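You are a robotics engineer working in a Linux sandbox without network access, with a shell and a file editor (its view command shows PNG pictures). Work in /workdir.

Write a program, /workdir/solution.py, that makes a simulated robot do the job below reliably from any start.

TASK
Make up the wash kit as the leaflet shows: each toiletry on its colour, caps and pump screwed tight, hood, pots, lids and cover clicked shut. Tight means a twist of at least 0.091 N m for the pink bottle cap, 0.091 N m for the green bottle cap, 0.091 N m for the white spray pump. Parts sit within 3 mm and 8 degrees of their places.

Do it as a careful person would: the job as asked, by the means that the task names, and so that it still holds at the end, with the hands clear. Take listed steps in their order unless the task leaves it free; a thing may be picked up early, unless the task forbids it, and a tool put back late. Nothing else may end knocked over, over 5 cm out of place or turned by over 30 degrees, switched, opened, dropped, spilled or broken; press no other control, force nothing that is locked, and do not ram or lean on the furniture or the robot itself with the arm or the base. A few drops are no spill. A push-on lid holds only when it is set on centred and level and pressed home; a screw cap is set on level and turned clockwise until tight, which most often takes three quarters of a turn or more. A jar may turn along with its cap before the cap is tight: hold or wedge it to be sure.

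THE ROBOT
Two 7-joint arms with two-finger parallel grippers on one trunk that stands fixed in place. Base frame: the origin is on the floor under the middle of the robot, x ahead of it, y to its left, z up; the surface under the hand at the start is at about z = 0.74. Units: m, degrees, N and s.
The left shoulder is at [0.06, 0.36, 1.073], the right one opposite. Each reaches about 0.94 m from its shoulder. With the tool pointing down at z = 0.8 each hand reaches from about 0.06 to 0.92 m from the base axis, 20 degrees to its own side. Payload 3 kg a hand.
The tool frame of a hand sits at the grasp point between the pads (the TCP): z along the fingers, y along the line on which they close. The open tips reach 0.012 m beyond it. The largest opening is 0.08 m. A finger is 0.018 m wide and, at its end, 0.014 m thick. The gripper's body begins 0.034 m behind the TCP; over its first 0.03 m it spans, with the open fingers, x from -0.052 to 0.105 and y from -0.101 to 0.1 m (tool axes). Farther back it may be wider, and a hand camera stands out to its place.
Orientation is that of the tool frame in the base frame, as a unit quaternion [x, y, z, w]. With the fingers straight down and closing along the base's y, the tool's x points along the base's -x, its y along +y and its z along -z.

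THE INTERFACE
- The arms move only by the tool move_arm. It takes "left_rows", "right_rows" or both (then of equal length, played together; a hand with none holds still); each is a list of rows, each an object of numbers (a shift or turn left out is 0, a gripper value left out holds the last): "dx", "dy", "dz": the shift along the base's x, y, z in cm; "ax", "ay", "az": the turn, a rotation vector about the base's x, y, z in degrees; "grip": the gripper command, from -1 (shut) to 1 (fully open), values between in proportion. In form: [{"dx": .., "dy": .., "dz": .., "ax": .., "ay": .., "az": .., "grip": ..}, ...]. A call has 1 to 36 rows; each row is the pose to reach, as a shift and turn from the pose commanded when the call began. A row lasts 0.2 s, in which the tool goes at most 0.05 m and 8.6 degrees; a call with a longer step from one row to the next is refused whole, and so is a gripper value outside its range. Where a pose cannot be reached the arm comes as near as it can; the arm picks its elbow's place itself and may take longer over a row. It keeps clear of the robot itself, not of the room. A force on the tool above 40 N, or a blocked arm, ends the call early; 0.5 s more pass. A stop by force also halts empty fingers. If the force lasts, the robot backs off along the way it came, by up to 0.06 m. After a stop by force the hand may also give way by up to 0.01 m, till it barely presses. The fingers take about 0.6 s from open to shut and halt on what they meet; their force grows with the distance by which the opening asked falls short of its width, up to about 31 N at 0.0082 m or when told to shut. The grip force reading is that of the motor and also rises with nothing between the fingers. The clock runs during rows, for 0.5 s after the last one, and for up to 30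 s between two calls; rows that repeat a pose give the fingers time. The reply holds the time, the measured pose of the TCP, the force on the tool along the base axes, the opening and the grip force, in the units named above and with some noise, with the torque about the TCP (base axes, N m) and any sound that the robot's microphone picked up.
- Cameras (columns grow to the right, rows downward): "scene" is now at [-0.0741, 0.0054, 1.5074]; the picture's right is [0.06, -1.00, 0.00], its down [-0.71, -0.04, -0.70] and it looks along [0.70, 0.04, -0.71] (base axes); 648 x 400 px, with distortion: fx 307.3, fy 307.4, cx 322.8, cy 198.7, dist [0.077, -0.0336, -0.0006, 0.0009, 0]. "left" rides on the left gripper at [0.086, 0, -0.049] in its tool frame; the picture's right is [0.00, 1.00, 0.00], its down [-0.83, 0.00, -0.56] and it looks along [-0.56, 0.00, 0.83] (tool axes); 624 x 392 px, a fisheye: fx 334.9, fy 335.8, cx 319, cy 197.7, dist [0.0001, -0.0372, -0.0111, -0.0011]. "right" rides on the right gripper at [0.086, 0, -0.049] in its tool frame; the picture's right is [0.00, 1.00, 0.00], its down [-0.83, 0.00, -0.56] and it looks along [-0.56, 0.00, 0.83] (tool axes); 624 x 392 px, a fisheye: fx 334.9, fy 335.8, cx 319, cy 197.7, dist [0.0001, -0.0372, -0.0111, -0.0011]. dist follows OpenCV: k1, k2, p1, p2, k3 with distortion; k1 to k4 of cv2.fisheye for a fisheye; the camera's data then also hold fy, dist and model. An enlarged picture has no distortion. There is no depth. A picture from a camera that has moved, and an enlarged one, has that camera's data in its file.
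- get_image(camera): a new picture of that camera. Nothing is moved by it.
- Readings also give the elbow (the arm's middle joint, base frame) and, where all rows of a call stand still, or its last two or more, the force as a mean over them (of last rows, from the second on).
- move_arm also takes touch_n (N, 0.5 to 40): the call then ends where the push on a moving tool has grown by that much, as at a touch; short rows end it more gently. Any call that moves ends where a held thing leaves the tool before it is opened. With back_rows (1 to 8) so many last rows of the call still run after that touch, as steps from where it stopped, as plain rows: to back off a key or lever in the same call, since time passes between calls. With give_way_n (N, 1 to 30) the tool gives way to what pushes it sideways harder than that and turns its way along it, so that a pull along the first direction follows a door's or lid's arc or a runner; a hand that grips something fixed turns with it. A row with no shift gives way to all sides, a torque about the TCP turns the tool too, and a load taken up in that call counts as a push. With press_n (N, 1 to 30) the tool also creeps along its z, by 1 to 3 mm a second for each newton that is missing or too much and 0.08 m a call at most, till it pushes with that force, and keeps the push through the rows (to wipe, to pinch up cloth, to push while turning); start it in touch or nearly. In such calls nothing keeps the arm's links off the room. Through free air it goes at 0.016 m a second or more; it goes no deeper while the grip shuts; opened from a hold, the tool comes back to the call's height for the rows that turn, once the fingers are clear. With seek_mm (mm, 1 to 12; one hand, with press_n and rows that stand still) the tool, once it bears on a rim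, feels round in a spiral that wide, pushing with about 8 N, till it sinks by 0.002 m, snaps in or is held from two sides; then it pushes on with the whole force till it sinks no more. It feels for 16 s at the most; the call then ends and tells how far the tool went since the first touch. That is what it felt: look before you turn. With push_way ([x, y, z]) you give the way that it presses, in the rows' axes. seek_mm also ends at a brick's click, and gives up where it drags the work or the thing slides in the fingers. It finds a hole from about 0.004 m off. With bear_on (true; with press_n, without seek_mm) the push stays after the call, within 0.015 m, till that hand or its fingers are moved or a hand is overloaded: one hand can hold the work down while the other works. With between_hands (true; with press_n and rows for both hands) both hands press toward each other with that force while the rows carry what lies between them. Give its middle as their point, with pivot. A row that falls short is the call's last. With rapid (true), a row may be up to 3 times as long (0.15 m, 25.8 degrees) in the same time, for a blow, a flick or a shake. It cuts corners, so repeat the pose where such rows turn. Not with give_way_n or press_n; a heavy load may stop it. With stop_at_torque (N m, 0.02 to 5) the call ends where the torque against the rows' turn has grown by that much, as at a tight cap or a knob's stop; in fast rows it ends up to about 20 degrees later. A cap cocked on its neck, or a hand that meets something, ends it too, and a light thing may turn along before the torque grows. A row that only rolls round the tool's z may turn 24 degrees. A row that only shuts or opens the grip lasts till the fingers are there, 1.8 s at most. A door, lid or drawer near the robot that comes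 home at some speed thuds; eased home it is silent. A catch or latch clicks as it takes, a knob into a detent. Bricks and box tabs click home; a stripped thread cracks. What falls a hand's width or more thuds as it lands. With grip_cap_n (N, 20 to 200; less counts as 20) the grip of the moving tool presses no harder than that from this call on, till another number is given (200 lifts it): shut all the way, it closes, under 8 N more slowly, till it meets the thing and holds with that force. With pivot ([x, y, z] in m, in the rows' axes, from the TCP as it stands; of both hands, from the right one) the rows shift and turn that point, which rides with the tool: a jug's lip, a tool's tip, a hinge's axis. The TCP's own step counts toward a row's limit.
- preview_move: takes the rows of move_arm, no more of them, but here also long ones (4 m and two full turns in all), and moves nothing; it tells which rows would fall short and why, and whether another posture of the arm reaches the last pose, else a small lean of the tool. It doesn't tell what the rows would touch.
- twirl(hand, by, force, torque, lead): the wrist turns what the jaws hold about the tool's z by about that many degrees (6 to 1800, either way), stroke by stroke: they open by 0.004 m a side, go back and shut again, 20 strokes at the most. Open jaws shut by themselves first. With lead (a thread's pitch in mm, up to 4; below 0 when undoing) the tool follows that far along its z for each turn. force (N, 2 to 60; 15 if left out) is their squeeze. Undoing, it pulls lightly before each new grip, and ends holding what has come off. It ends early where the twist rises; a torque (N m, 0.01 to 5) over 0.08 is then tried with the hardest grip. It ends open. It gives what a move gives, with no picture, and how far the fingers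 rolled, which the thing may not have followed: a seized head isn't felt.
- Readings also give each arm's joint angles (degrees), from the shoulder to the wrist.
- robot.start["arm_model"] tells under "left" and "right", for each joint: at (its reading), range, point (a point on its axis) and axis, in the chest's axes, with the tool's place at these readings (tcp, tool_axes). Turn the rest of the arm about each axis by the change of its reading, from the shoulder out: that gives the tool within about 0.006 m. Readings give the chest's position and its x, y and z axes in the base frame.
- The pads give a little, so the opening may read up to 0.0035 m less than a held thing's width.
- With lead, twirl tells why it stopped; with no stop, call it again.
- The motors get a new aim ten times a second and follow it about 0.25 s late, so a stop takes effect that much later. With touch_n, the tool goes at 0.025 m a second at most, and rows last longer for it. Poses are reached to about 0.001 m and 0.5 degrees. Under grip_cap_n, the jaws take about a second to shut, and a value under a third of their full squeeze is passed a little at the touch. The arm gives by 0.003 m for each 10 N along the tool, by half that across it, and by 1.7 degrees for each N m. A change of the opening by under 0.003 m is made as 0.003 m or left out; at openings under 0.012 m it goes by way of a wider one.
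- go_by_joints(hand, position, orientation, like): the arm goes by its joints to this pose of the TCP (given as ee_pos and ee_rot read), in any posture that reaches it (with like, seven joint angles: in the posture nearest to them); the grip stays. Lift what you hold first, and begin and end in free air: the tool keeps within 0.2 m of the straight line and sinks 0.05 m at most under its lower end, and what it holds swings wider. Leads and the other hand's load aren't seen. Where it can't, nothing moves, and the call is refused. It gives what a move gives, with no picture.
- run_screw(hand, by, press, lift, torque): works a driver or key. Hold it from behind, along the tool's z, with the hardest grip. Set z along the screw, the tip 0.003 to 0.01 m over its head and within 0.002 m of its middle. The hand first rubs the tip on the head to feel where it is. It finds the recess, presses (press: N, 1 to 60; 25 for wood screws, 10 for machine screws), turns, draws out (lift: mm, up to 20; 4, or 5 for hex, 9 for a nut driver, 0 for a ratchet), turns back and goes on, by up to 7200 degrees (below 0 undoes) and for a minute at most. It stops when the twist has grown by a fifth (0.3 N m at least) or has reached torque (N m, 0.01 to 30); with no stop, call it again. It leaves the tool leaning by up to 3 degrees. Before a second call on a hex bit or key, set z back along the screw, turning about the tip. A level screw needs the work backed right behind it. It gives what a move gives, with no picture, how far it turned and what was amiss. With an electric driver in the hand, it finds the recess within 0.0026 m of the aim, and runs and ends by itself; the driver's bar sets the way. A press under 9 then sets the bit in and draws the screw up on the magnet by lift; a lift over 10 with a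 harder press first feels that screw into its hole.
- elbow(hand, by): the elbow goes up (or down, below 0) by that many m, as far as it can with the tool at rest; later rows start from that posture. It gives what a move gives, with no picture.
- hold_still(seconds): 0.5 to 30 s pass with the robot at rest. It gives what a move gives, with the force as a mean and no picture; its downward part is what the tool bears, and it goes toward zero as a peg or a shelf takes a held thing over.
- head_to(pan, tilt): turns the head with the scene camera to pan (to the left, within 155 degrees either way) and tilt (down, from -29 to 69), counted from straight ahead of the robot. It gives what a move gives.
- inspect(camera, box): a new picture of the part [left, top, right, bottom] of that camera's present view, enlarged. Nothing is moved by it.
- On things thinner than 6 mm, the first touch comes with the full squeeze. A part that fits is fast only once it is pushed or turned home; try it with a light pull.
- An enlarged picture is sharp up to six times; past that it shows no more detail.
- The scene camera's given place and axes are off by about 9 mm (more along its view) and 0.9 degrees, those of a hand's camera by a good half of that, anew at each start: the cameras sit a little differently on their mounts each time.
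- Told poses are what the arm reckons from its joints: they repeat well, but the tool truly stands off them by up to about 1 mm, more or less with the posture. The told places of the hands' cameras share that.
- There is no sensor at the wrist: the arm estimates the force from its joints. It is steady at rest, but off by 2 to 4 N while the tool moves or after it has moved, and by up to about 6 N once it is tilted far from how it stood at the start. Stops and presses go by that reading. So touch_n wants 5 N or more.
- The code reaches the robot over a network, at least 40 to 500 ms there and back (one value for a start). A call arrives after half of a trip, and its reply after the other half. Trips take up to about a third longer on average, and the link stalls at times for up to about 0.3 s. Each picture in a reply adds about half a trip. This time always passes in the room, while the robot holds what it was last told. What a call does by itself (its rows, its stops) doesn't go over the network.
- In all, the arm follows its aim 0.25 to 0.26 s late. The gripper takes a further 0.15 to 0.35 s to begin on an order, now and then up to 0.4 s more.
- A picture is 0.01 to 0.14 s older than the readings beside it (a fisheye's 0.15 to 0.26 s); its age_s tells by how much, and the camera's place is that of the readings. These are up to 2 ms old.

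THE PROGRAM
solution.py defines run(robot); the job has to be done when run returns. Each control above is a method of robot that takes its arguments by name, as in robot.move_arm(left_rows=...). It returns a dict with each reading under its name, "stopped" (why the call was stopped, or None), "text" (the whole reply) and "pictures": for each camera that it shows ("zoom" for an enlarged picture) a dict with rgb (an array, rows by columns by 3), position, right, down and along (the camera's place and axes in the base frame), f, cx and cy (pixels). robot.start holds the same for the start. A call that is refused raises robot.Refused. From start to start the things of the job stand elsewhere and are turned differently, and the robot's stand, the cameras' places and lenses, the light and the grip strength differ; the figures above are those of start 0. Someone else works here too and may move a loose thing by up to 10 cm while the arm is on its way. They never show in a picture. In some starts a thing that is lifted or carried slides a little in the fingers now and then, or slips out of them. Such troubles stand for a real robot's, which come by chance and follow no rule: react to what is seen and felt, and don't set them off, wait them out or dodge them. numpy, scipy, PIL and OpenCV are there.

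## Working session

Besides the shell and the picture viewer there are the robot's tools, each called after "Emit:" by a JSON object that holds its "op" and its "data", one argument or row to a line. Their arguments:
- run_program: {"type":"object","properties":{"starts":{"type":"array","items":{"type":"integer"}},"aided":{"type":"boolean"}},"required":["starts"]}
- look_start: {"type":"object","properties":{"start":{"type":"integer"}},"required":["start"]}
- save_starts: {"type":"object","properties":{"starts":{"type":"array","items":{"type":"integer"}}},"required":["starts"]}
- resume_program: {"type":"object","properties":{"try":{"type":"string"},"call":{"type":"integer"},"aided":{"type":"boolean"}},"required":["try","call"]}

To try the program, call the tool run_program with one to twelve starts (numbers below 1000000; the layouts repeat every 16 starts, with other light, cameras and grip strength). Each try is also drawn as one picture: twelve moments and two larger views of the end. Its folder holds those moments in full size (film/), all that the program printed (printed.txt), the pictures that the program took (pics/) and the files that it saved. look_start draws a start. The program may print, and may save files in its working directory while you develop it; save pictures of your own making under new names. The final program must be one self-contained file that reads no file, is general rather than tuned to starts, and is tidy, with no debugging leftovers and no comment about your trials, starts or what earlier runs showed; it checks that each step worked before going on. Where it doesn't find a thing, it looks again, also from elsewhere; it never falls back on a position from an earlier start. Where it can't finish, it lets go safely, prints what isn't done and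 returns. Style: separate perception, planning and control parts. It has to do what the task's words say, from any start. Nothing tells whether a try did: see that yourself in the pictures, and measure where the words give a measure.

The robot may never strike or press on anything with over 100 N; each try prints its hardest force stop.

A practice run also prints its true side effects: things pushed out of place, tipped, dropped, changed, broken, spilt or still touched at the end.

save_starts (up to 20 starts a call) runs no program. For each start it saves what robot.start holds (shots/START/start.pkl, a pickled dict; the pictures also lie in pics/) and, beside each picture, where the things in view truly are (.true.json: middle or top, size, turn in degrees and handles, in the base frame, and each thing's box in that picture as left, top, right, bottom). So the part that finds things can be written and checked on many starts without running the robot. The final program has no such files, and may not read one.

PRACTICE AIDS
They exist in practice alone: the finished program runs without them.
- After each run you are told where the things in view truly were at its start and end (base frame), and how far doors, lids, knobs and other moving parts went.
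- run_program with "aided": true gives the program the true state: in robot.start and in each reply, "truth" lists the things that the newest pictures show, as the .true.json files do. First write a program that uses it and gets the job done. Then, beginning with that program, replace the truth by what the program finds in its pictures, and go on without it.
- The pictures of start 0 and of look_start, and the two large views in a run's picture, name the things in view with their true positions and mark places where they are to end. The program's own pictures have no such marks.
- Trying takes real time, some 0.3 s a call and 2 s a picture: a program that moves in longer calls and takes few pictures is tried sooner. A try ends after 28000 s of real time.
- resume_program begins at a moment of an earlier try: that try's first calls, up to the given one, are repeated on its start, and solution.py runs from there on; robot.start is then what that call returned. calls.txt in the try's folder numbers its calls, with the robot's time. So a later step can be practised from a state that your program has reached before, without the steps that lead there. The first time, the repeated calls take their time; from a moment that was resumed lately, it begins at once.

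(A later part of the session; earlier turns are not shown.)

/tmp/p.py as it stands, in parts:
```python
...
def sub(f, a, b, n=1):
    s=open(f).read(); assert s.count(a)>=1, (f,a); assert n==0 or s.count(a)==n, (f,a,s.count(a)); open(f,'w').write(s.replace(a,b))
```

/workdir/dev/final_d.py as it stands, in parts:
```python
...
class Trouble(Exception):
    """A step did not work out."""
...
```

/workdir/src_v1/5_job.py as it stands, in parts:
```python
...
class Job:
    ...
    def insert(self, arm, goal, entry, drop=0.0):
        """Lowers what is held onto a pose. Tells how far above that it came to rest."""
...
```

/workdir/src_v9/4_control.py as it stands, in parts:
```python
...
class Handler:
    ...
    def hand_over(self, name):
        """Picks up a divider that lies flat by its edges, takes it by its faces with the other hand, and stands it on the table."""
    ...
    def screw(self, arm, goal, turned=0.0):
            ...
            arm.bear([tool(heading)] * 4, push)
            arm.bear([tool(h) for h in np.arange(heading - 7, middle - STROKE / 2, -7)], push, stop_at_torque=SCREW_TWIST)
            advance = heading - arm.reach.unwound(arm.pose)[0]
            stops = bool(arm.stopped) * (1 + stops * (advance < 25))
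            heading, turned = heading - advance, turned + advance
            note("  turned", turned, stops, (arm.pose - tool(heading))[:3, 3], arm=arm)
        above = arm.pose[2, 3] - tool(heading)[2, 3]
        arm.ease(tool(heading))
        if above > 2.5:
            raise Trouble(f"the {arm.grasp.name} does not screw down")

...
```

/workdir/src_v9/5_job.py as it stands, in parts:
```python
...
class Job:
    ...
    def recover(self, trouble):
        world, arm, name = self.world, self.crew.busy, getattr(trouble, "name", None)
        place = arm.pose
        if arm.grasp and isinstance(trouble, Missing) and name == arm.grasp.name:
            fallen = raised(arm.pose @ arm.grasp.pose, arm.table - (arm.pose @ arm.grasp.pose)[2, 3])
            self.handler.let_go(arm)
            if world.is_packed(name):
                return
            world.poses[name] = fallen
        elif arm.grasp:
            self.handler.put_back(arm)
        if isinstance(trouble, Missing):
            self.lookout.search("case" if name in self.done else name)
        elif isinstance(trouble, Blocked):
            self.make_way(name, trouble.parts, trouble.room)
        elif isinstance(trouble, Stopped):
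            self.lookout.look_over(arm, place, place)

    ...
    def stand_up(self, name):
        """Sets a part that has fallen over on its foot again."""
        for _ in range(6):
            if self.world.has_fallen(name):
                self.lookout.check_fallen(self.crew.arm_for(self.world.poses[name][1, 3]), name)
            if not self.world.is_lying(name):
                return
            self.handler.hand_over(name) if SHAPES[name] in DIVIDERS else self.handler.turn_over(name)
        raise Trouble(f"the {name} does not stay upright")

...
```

```bash
cd /workdir && sed -n 1787,2074p solution.py
```

```text
class Lookout:
    """Takes the hands' cameras to where they see things, and keeps the world up to date."""

    def __init__(self, crew):
        self.crew, self.world = crew, crew.world

    def overview(self, arm, x, y, heading, slant, half_width=150):
        patch = rectangle(arm.table + 20, 150, half_width, (x, y))
        self.crew.fly(arm, plan_look(arm.reach, Obstacles(np.zeros((0, 3)), arm.table + 115), patch, heading, slant, 380))
        return arm.look(patch)

    def calibration_views(self, arm, case):
        high = Obstacles(np.zeros((0, 3)), arm.table + 115)
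        corners, views = apply(case, CASE.corners), []
        for swing, slant, span, aside in CALIBRATION:
            heading = arm.reach.bearing(case[:3, 3]) + swing * arm.reach.sign
            self.crew.fly(arm, plan_look(arm.reach, high, corners + aside * attitude(heading)[:, 1], heading, slant, span))
            views.append(arm.look(surroundings(corners, 18)))
        return views

    def calibrate(self, arm, views, slack):
        """Calibrates an arm's camera on views of the case. Gives the case's pose if the views agree on it."""
        for first in (True, False):
            sightings = [(view, detect_case(view, arm.table, 15 if first else 1)) for view in views]
            sightings = [(view, s) for view, s in sightings if s and s.support > 0.75]
            if len(sightings) < 5:
                return None
            case = calibrate(arm.camera, sightings, arm.table, slack)
            if max(offset(s.pose, case) for _, s in sightings) > (40 if first else 4):
                return None
            arm.table = case[2, 3]
        return case

    def first_views(self, arm):
        """Views of an arm's half of the table and, after them, views all round the case that calibrate its camera."""
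        sign = self.crew.use(arm).reach.sign
        for spots in (OVERVIEWS, OVERVIEWS + FURTHER_VIEWS, FURTHER_VIEWS + OVERVIEWS):
            wide = [self.overview(arm, x, y * sign, heading * sign, slant) for x, y, heading, slant in spots]
            arm.camera.balance(wide)
            seen = next(filter(None, (detect_case(view, arm.table, 15) for view in wide[::-1])), None)
            close = self.calibration_views(arm, seen.pose) if seen else []
            case = self.calibrate(arm, wide + close, 3)
            if case is not None:
                self.world.put("case", case)
                return wide, close
            arm.camera.mount_error, arm.camera.focus, arm.table = np.eye(4), 1.0, NOMINAL_TABLE
        raise Trouble("the case is not seen well enough")

    def on_table(self, views, name, level):
        """The ways in which views may show a part standing on the table: (sighting, poses, bases)."""
        shape, clutter, taken = SHAPES[name], self.world.cloud("cover", name), self.world.footprints(name).values()
        places = [pose for pose in candidates(views, shape, level)
                  if all(floor_gap(footprint(shape, pose), other) > -3 for other in taken) and not self.world.is_taken(name, pose)]
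        return [(s, {name: righted(s.pose)}, {name: None}) for s in (confirm(views, shape, pose, clutter) for pose in places[:6])]

    def on_board(self, views, board, level, name):
        """The ways in which views may show a board with the parts that are still on it, and with the one named."""
        known = self.world.poses.get(board)
        slots = {part: slot for part, slot in BOARDS[board].items() if self.world.bases.get(part, board) == board or part == name}
        clutter, options = self.world.cloud("cover", board, *slots), []
        for pose in board_candidates(views, slots, level, [] if known is None else [yaw_of(known)]):
            near = known is None or abs(wrap(yaw_of(pose) - yaw_of(known))) < 90 and offset(pose, known) < 130
            if near and colour_share(views, SHAPES[board], pose, clutter) > 0.3:
                sightings = {part: confirm(views, SHAPES[part], pose @ slot, clutter) for part, slot in slots.items()}
                supports = [sighting.support for sighting in sightings.values()]
                options.append((Sighting(pose, (np.mean(supports) + min(supports)) / 2),
                                {board: pose, **{part: righted(s.pose) for part, s in sightings.items()}}, dict.fromkeys(slots, board)))
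        return options

    def after_fall(self, views, name, level):
        """The ways in which views may show a part that has fallen. Its own seat has the benefit of the doubt."""
        def is_free(pose):
            return world.is_seat(name, pose) or not world.is_taken(name, pose)

        world, shape, options = self.world, SHAPES[name], []
        guesses, clutter = [raised(world.seat(name), FITTINGS[name].rest), world.poses[name]], world.cloud("cover", name)
        seated = fit_shape(views, shape, guesses[0], standing(shape, 2, 0.3 + FITTINGS[name].rest), 3, clutter)
        likely = [replace(seated, support=seated.support + 0.08)] if seated.support > 0.78 and world.is_seat(name, seated.pose) else []
        for sighting in likely + detect_fallen(views, shape, level, clutter, guesses, world.poses["case"], is_free):
            pose, base = world.place_of(name, sighting.pose, level)
            options.append((sighting, {name: pose}, {name: base}))
        return options

    def adopt(self, options, least=0.6):
        """Notes the best of the ways in which a thing may show, if it is borne out, and gives its sighting."""
        options = [option for option in options if option[0].support > least]
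        if options:
            sighting, poses, bases = max(options, key=lambda option: option[0].merit)
            self.world.poses |= poses
            self.world.bases |= bases
            return sighting

    def identify(self, views, name, level, refuted=()):
        """Looks in views for a board, or for a part: first where such a part stands, then wherever it may have fallen."""
        board = next((board for board in BOARDS if name in (board, *BOARDS[board])), None)
        options = self.on_board(views, board, level, name) if board else []
        if name in FITTINGS and SHAPES[name] is not PUMP:
            options += self.on_table(views, name, level)
        if name in FITTINGS and name in self.world.poses and len(views) > 1:
            options += self.after_fall(views, name, level)
        return self.adopt([option for option in options if all(distance(option[1][name], pose) > 12 for pose in refuted)])

    def examine(self, arm, name):
        """Looks closely from three sides how a part lies, and gives its sighting if it is there."""
        world, shape = self.world, SHAPES[name]
        views = [self.view_of(arm, [name], swing) for swing in (-55, 0, 55)]
        options = self.after_fall(views, name, arm.table)
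        if world.bases[name] in BOARDS or world.is_packed(name):
            kept = fit_shape(views, shape, world.standing(name, arm.table), standing(shape, 2), 3, world.cloud("cover", name))
            if world.is_seat(name, kept.pose) if world.is_packed(name) else tilt_of(kept.pose) < 8:
                options.append((kept, {name: righted(kept.pose, shape.middle[2])}, {}))
        return self.adopt(options, SURE)

    def identify_case(self, view, level):
        sighting = detect_case(view, level, filled=[colour for colour, name in IN_CELLS.items() if self.world.is_packed(name)])
        if sighting and sighting.support > 0.5:
            self.world.put("case", sighting.pose)
            return True

    def survey(self):
        """Finds all things, and calibrates each camera on the case and on a touch of the table."""
        wide, close = {}, {}
        for arm in self.crew.arms[::-1]:
            wide[arm], close[arm] = self.first_views(arm)
        views, level = sum(wide.values(), []), np.mean([arm.table for arm in self.crew.arms])
        self.world.scenery = leaflet_points(views, level)
        for name in [name for name in SEARCH_ORDER if not self.identify(views, name, level)]:
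            self.search(name)
        for arm in self.crew.arms:
            self.touch_table(self.crew.use(arm))
            self.calibrate(arm, wide[arm] + close[arm], 0)

    def touch_table(self, arm):
        """Feels the table's height at a bare spot. If the fingers meet something else there, it looks what has been moved."""
        for _ in range(3):
            spots = free_spots(arm.reach, SOAP, upright(640, 100 * arm.reach.sign, arm.table), self.world.footprints().values())
            tools = (tool for spot in spots for tool in plan_push(arm.reach, self.crew.obstacles(arm), spot[:3, 3] + (0, 0, 5), 0))
            tool = next(tools, None)
            if tool is None:
                return
            self.crew.travel(self.crew.use(arm), raised(tool, 115), 0)
            if not arm.feel(tool, speed=25, force=8) or arm.pose[2, 3] - tool[2, 3] < 3:
                arm.feel(raised(tool, -11), speed=8)
            level = apply(arm.pose, [(x, 0, TIP) for x in (-FINGER_HALF, FINGER_HALF)])[:, 2].min()
            if abs(level - arm.table) < 4:
                arm.table = level
                return
            self.look_over(arm, tool, tool)

    def search(self, name):
        """Looks for a thing round where it was last seen, then all over the table from several sides."""
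        world, last = self.world, self.world.poses.get(name)
        spots = [] if last is None else [(*last[:2, 3], heading, 22) for heading in (0, 70, -70)]
        for sign in (1, -1) if last is None or last[1, 3] > 0 else (-1, 1):
            spots += [(x, y * sign, heading * sign, slant) for x, y, heading, slant in FURTHER_VIEWS + OVERVIEWS]
        views, refuted = [], []
        for x, y, heading, slant in spots:
            arm = self.crew.arm_for(y or 1)
            views = [view for view in views[-2:] if view.camera is arm.camera] + [self.overview(arm, x, y, heading, slant)]
            poses, bases = dict(world.poses), dict(world.bases)
            if self.identify_case(views[-1], arm.table) if name == "case" else self.identify(views, name, arm.table, refuted):
                if last is None or name not in FITTINGS:
                    return
                refuted.append(world.poses[name])
                with suppress(NoViewpoint):
                    if self.examine(self.crew.arm_for(world.poses[name][1, 3]), name):
                        if world.bases[name] not in BOARDS:
                            world.poses = poses | {name: world.poses[name]}
                        return
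                world.poses, world.bases = poses, bases
        raise Trouble(f"the {name} is nowhere to be seen")

    def look_over(self, arm, start, end):
        """Makes sure that nothing near a way has been moved, and finds whatever has."""
        world, view = self.world, self.overview(arm, *(start + end)[:2, 3] / 2, 0, 12, offset(start, end) / 2 + 110)
        hand, moved = arm.in_view(), []
        for name in world.free_standing():
            shape, pose, clutter = SHAPES[name], world.poses[name], np.vstack([world.cloud("cover", name), hand])
            if showing([view], shape, pose, clutter, 0.9):
                if confirm([view], shape, pose, clutter).support < 0.5:
                    moved.append(name)
        for name in moved:
            self.search(name)

    def view_of(self, arm, names, swing=0.0, slant=CAMERA_SLANT):
        """A close view of things, in which the first is hidden least."""
        corners = [apply(self.world.poses[name], SHAPES[name].corners) for name in names]
        whole = np.vstack(corners)
        span = max(150, 1.1 * np.linalg.norm(np.ptp(whole, axis=0)))
        in_case = names[0] == "case" or self.world.is_packed(names[0])
        heading = swing + (yaw_of(self.world.poses["case"]) + 90 if in_case else arm.reach.bearing(whole.mean(axis=0)))
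        screens = self.crew.obstacles(arm, "case", *self.world.stack(names[0]))
        self.crew.travel(arm, plan_look(arm.reach, self.crew.obstacles(arm), whole, heading, slant, span, screens, corners[0]))
        return arm.look(surroundings(whole, 14))

    def sight(self, arm, view, name, shift=10.0, span=5.0):
        """Fits a thing near its known pose, and notes the pose if the picture bears it out."""
        shape, guess = SHAPES[name], self.world.standing(name, arm.table)
        hidden_by = [self.world.cloud("cover", *[name] * (name != "case"), *[arm.grasp.name] if arm.grasp else []), arm.in_view()]
        sighting = fit_shape([view], shape, guess, standing(shape, shift), span, np.vstack(hidden_by))
        if offset(sighting.pose, guess) > span / 2:
            sighting = fit_shape([view], shape, righted(sighting.pose, shape.middle[2]), standing(shape, shift), span, np.vstack(hidden_by))
        if sighting.support > SURE:
            self.world.put(name, righted(sighting.pose, shape.middle[2]))
        return sighting

    def measure(self, arm, *names):
        """Finds the exact poses of things that stand together, from close by."""
        if self.world.has_fallen(names[0]):
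            self.check_fallen(arm, names[0])
            return self.view_of(arm, names)
        for swing in (0, 60, -60):
            view = self.view_of(arm, names, swing)
            lost = [name for name in names[::-1] if self.sight(arm, view, name).support <= SURE]
            if not lost:
                return view
        raise Missing(lost[0])

    def check_fallen(self, arm, name):
        """Finds how a part lies that has fallen, and where the case is if it may have been touched."""
        if self.world.gap_to_case(name) < 40:
            self.measure(arm, "case")
        if not self.examine(arm, name):
            raise Missing(name)

    def lie_of(self, arm, name):
        """How a lid lies that has been let go above its seat."""
        for swing in (0, 60, -60):
            view = self.view_of(arm, [name], swing, 15)
            clutter = np.vstack([self.world.cloud("cover", *self.world.stack(name)), arm.in_view()])
            sighting = Sighting(raised(self.world.seat(name), 5), 0)
            for span in (7, 3):
                sighting = fit_shape([view], SHAPES[name], sighting.pose, (5, 5, 5, 3, 3, 8), span, clutter)
            if sighting.support > SURE:
                return sighting.pose
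        raise Missing(name)

    def read_label(self, arm, name, view):
        """Finds which way a bottle faces, from more sides if need be."""
        for swing in (-100, 100, 180, None):
            pose = self.world.poses[name]
            yaw = label_yaw(view, pose, np.vstack([self.world.cloud(*self.world.stack(name)), arm.in_view()]))
            if yaw is not None:
                return self.world.put(name, upright(*pose[:3, 3], yaw))
            if swing is not None:
                view = self.view_of(arm, [name], swing)

    def glance(self, arm, name, about=None):
        """Makes sure, from where the hand is, that a thing has not been moved."""
        if self.world.has_fallen(name):
            return
        points = apply(self.world.poses[name], SHAPES[name].corners) if about is None else rectangle(about[2], 45, 45, about)
        sighting = self.sight(arm, arm.look(surroundings(points, 10)), name, 0.7, 3)
        if sighting.edges and sighting.support < (0.3 if arm.grasp else SURE):
            raise Missing(name)

    def watch_hold(self, arm):
        """Looks at what the hand holds: how it sits when it has just been taken, and later whether it has slid."""
        grasp, shape = arm.grasp, SHAPES[arm.grasp.name]
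        corners = apply(arm.pose @ grasp.taken, shape.corners)
        view = arm.look(surroundings(np.vstack([corners, corners - (0, 0, SLIDE / 2)]), 10))
        tool = view.told @ inverse(arm.camera.told_mount)
        fingers, pads = apply(tool, finger_points(max(arm.width, 12))), upright(*apply(tool, (0, 0, TIP / 2)), heading_of(tool))
        if grasp.first_look is None:
            clutter = np.vstack([fingers, self.world.cloud(grasp.name, "cover")])
            sighting = fit_shape([view], shape, tool @ grasp.taken, GRIPPED, 3, clutter, pads)
            if sighting.support > SURE:
                grasp.taken = grasp.pose = inverse(tool) @ sighting.pose
                arm.centres.append(apply(grasp.taken, shape.middle)[1])
            grasp.first_look = inverse(tool) @ fit_shape([view], shape, tool @ grasp.taken, SLIDING, 2, fingers, pads).pose
            return
        first = tool @ grasp.first_look
        still = fit_shape([view], shape, first, STILL, 0.5, fingers, pads).support
        if still > 0.7:
            grasp.pose = grasp.taken
        best, least = max(0.45, still + 0.15), 7 if shape in DIVIDERS else 1.5
        for sunk in np.arange(0, SLIDE, 4) if best < 1 else ():
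            slid = fit_shape([view], shape, raised(first, -sunk), SLIDING, 4 if sunk else 7, fingers, pads)
            shift = apply(slid.pose, shape.middle) - apply(first, shape.middle)
            if slid.support > best and np.linalg.norm(shift) > least and shift[2] < 1.5:
                best, grasp.pose = slid.support, inverse(tool) @ slid.pose @ inverse(grasp.first_look) @ grasp.taken


STROKE, SCREW_TWIST, THREAD, TURN_PER_MM, ASKEW = 240, 0.2, 5.5, 130, 3.0
PUSHES = (8, 14, 19, 23, 27, 30)
NUDGES = ((0, 0), (0, 0), (1.2, 0), (-1.2, 0), (0, 1.2), (0, -1.2))
```

```bash
cd /workdir && python3 - <<'E'
import sys; sys.path.insert(0,'dev')
from p import sub
sub('src/4_control.py','''        if above > 2.5:
            raise Trouble(f"the {arm.grasp.name} does not screw down")''','''        if above > 2.5 or stops < 2:
            raise Trouble(f"the {arm.grasp.name} does not screw tight")''')
sub('src/5_job.py','''        place = arm.pose
        if arm.grasp and isinstance(trouble, Missing) and name == arm.grasp.name:
''','''        place, slipped = arm.pose, arm.grasp and isinstance(trouble, Missing) and name == arm.grasp.name
        print(f"Setback: the {name} has slipped out of the fingers." if slipped else f"Setback: {trouble}.")
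        if slipped:
''')
sub('src/5_job.py','''                return
            self.handler.hand_over(name) if''','''                return
            print(f"Setback: the {name} has to be stood up.")
            self.handler.hand_over(name) if''')
E
python3 dev/final.py dev/final_e.py && diff dev/final_d.py dev/final_e.py; python3 -m py_compile dev/final_e.py && cat dev/dry2.sh; grep -n -E "#" dev/final_e.py | grep -v "====" | cut -c1-170
```

```text
2664 lines; longest 160
2336,2337c2336,2337
<         if above > 2.5:
<             raise Trouble(f"the {arm.grasp.name} does not screw down")
---
>         if above > 2.5 or stops < 2:
>             raise Trouble(f"the {arm.grasp.name} does not screw tight")
2394,2395c2394,2396
<         place = arm.pose
<         if arm.grasp and isinstance(trouble, Missing) and name == arm.grasp.name:
---
>         place, slipped = arm.pose, arm.grasp and isinstance(trouble, Missing) and name == arm.grasp.name
>         print(f"Setback: the {name} has slipped out of the fingers." if slipped else f"Setback: {trouble}.")
>         if slipped:
2465a2467
>             print(f"Setback: the {name} has to be stood up.")
#!/bin/bash
cd /workdir; export OMP_NUM_THREADS=1 OPENBLAS_NUM_THREADS=1
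python3 dev/dry.py $1 $2 2 > /tmp/d0.txt 2>&1 & sleep 3; python3 dev/dry.py $(($1+1)) $2 2 > /tmp/d1.txt 2>&1; wait; cat /tmp/d0.txt /tmp/d1.txt | grep -v "^  \|^$" | cut -c1-220
48:# Geometry
122:# The kit: each shape stands on its own z = 0, turned as in the case (x along the rows)
242:VEILED_TUBE = Shape("print", 180, TUBE.pieces)  # as it shows through the cover
262:BOARDS = {  # where the parts that come on a board sit on it
353:# Perception
357:HUES = {  # hue, its tolerance, least and greatest saturation
854:# Planning
862:BODY = np.array([  # boxes in the tool's frame, for y > 0: x from, to; y from, to; z from, to
1067:SLIDE = 22.0  # how far a load may slide down in the fingers and still be held
1143:TABLE_HOLDS = {  # what may stand far off can also be taken across its corners
1149:PAD_SPOTS = ((0, 3), (0, 8), (5, 8), (-5, 8))  # x and z in the tool's frame
1151:MEETING = (620, 0, 920)  # where one hand passes a thing to the other
1152:ROOM_FOR_SOAP_LID = upright(-3.2, 3.2)  # the pots wait there, off the middle of their cell
1461:FALLEN = "fallen"  # the base of a part that lies anyhow
1574:# Control
1578:GIVE, DRIFT = 0.62, 0.11  # mm for each newton of downward push: upward, and away from the shoulder
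1771:OVERVIEWS = ((950, 280, 0, 38), (810, 290, 0, 30), (640, 370, 0, 25), (620, 130, 0, 25), (730, 0, -20, 34))  # x, y, heading, slant
1773:CALIBRATION = ((70, 40, 260, 0), (20, 48, 290, 0), (0, 34, 340, 130), (0, 34, 340, -130),  # swing, slant, span, aside
2365:# The job
```

```bash
cd /workdir && cp dev/final_e.py solution.py
```

```text
(no output)
```

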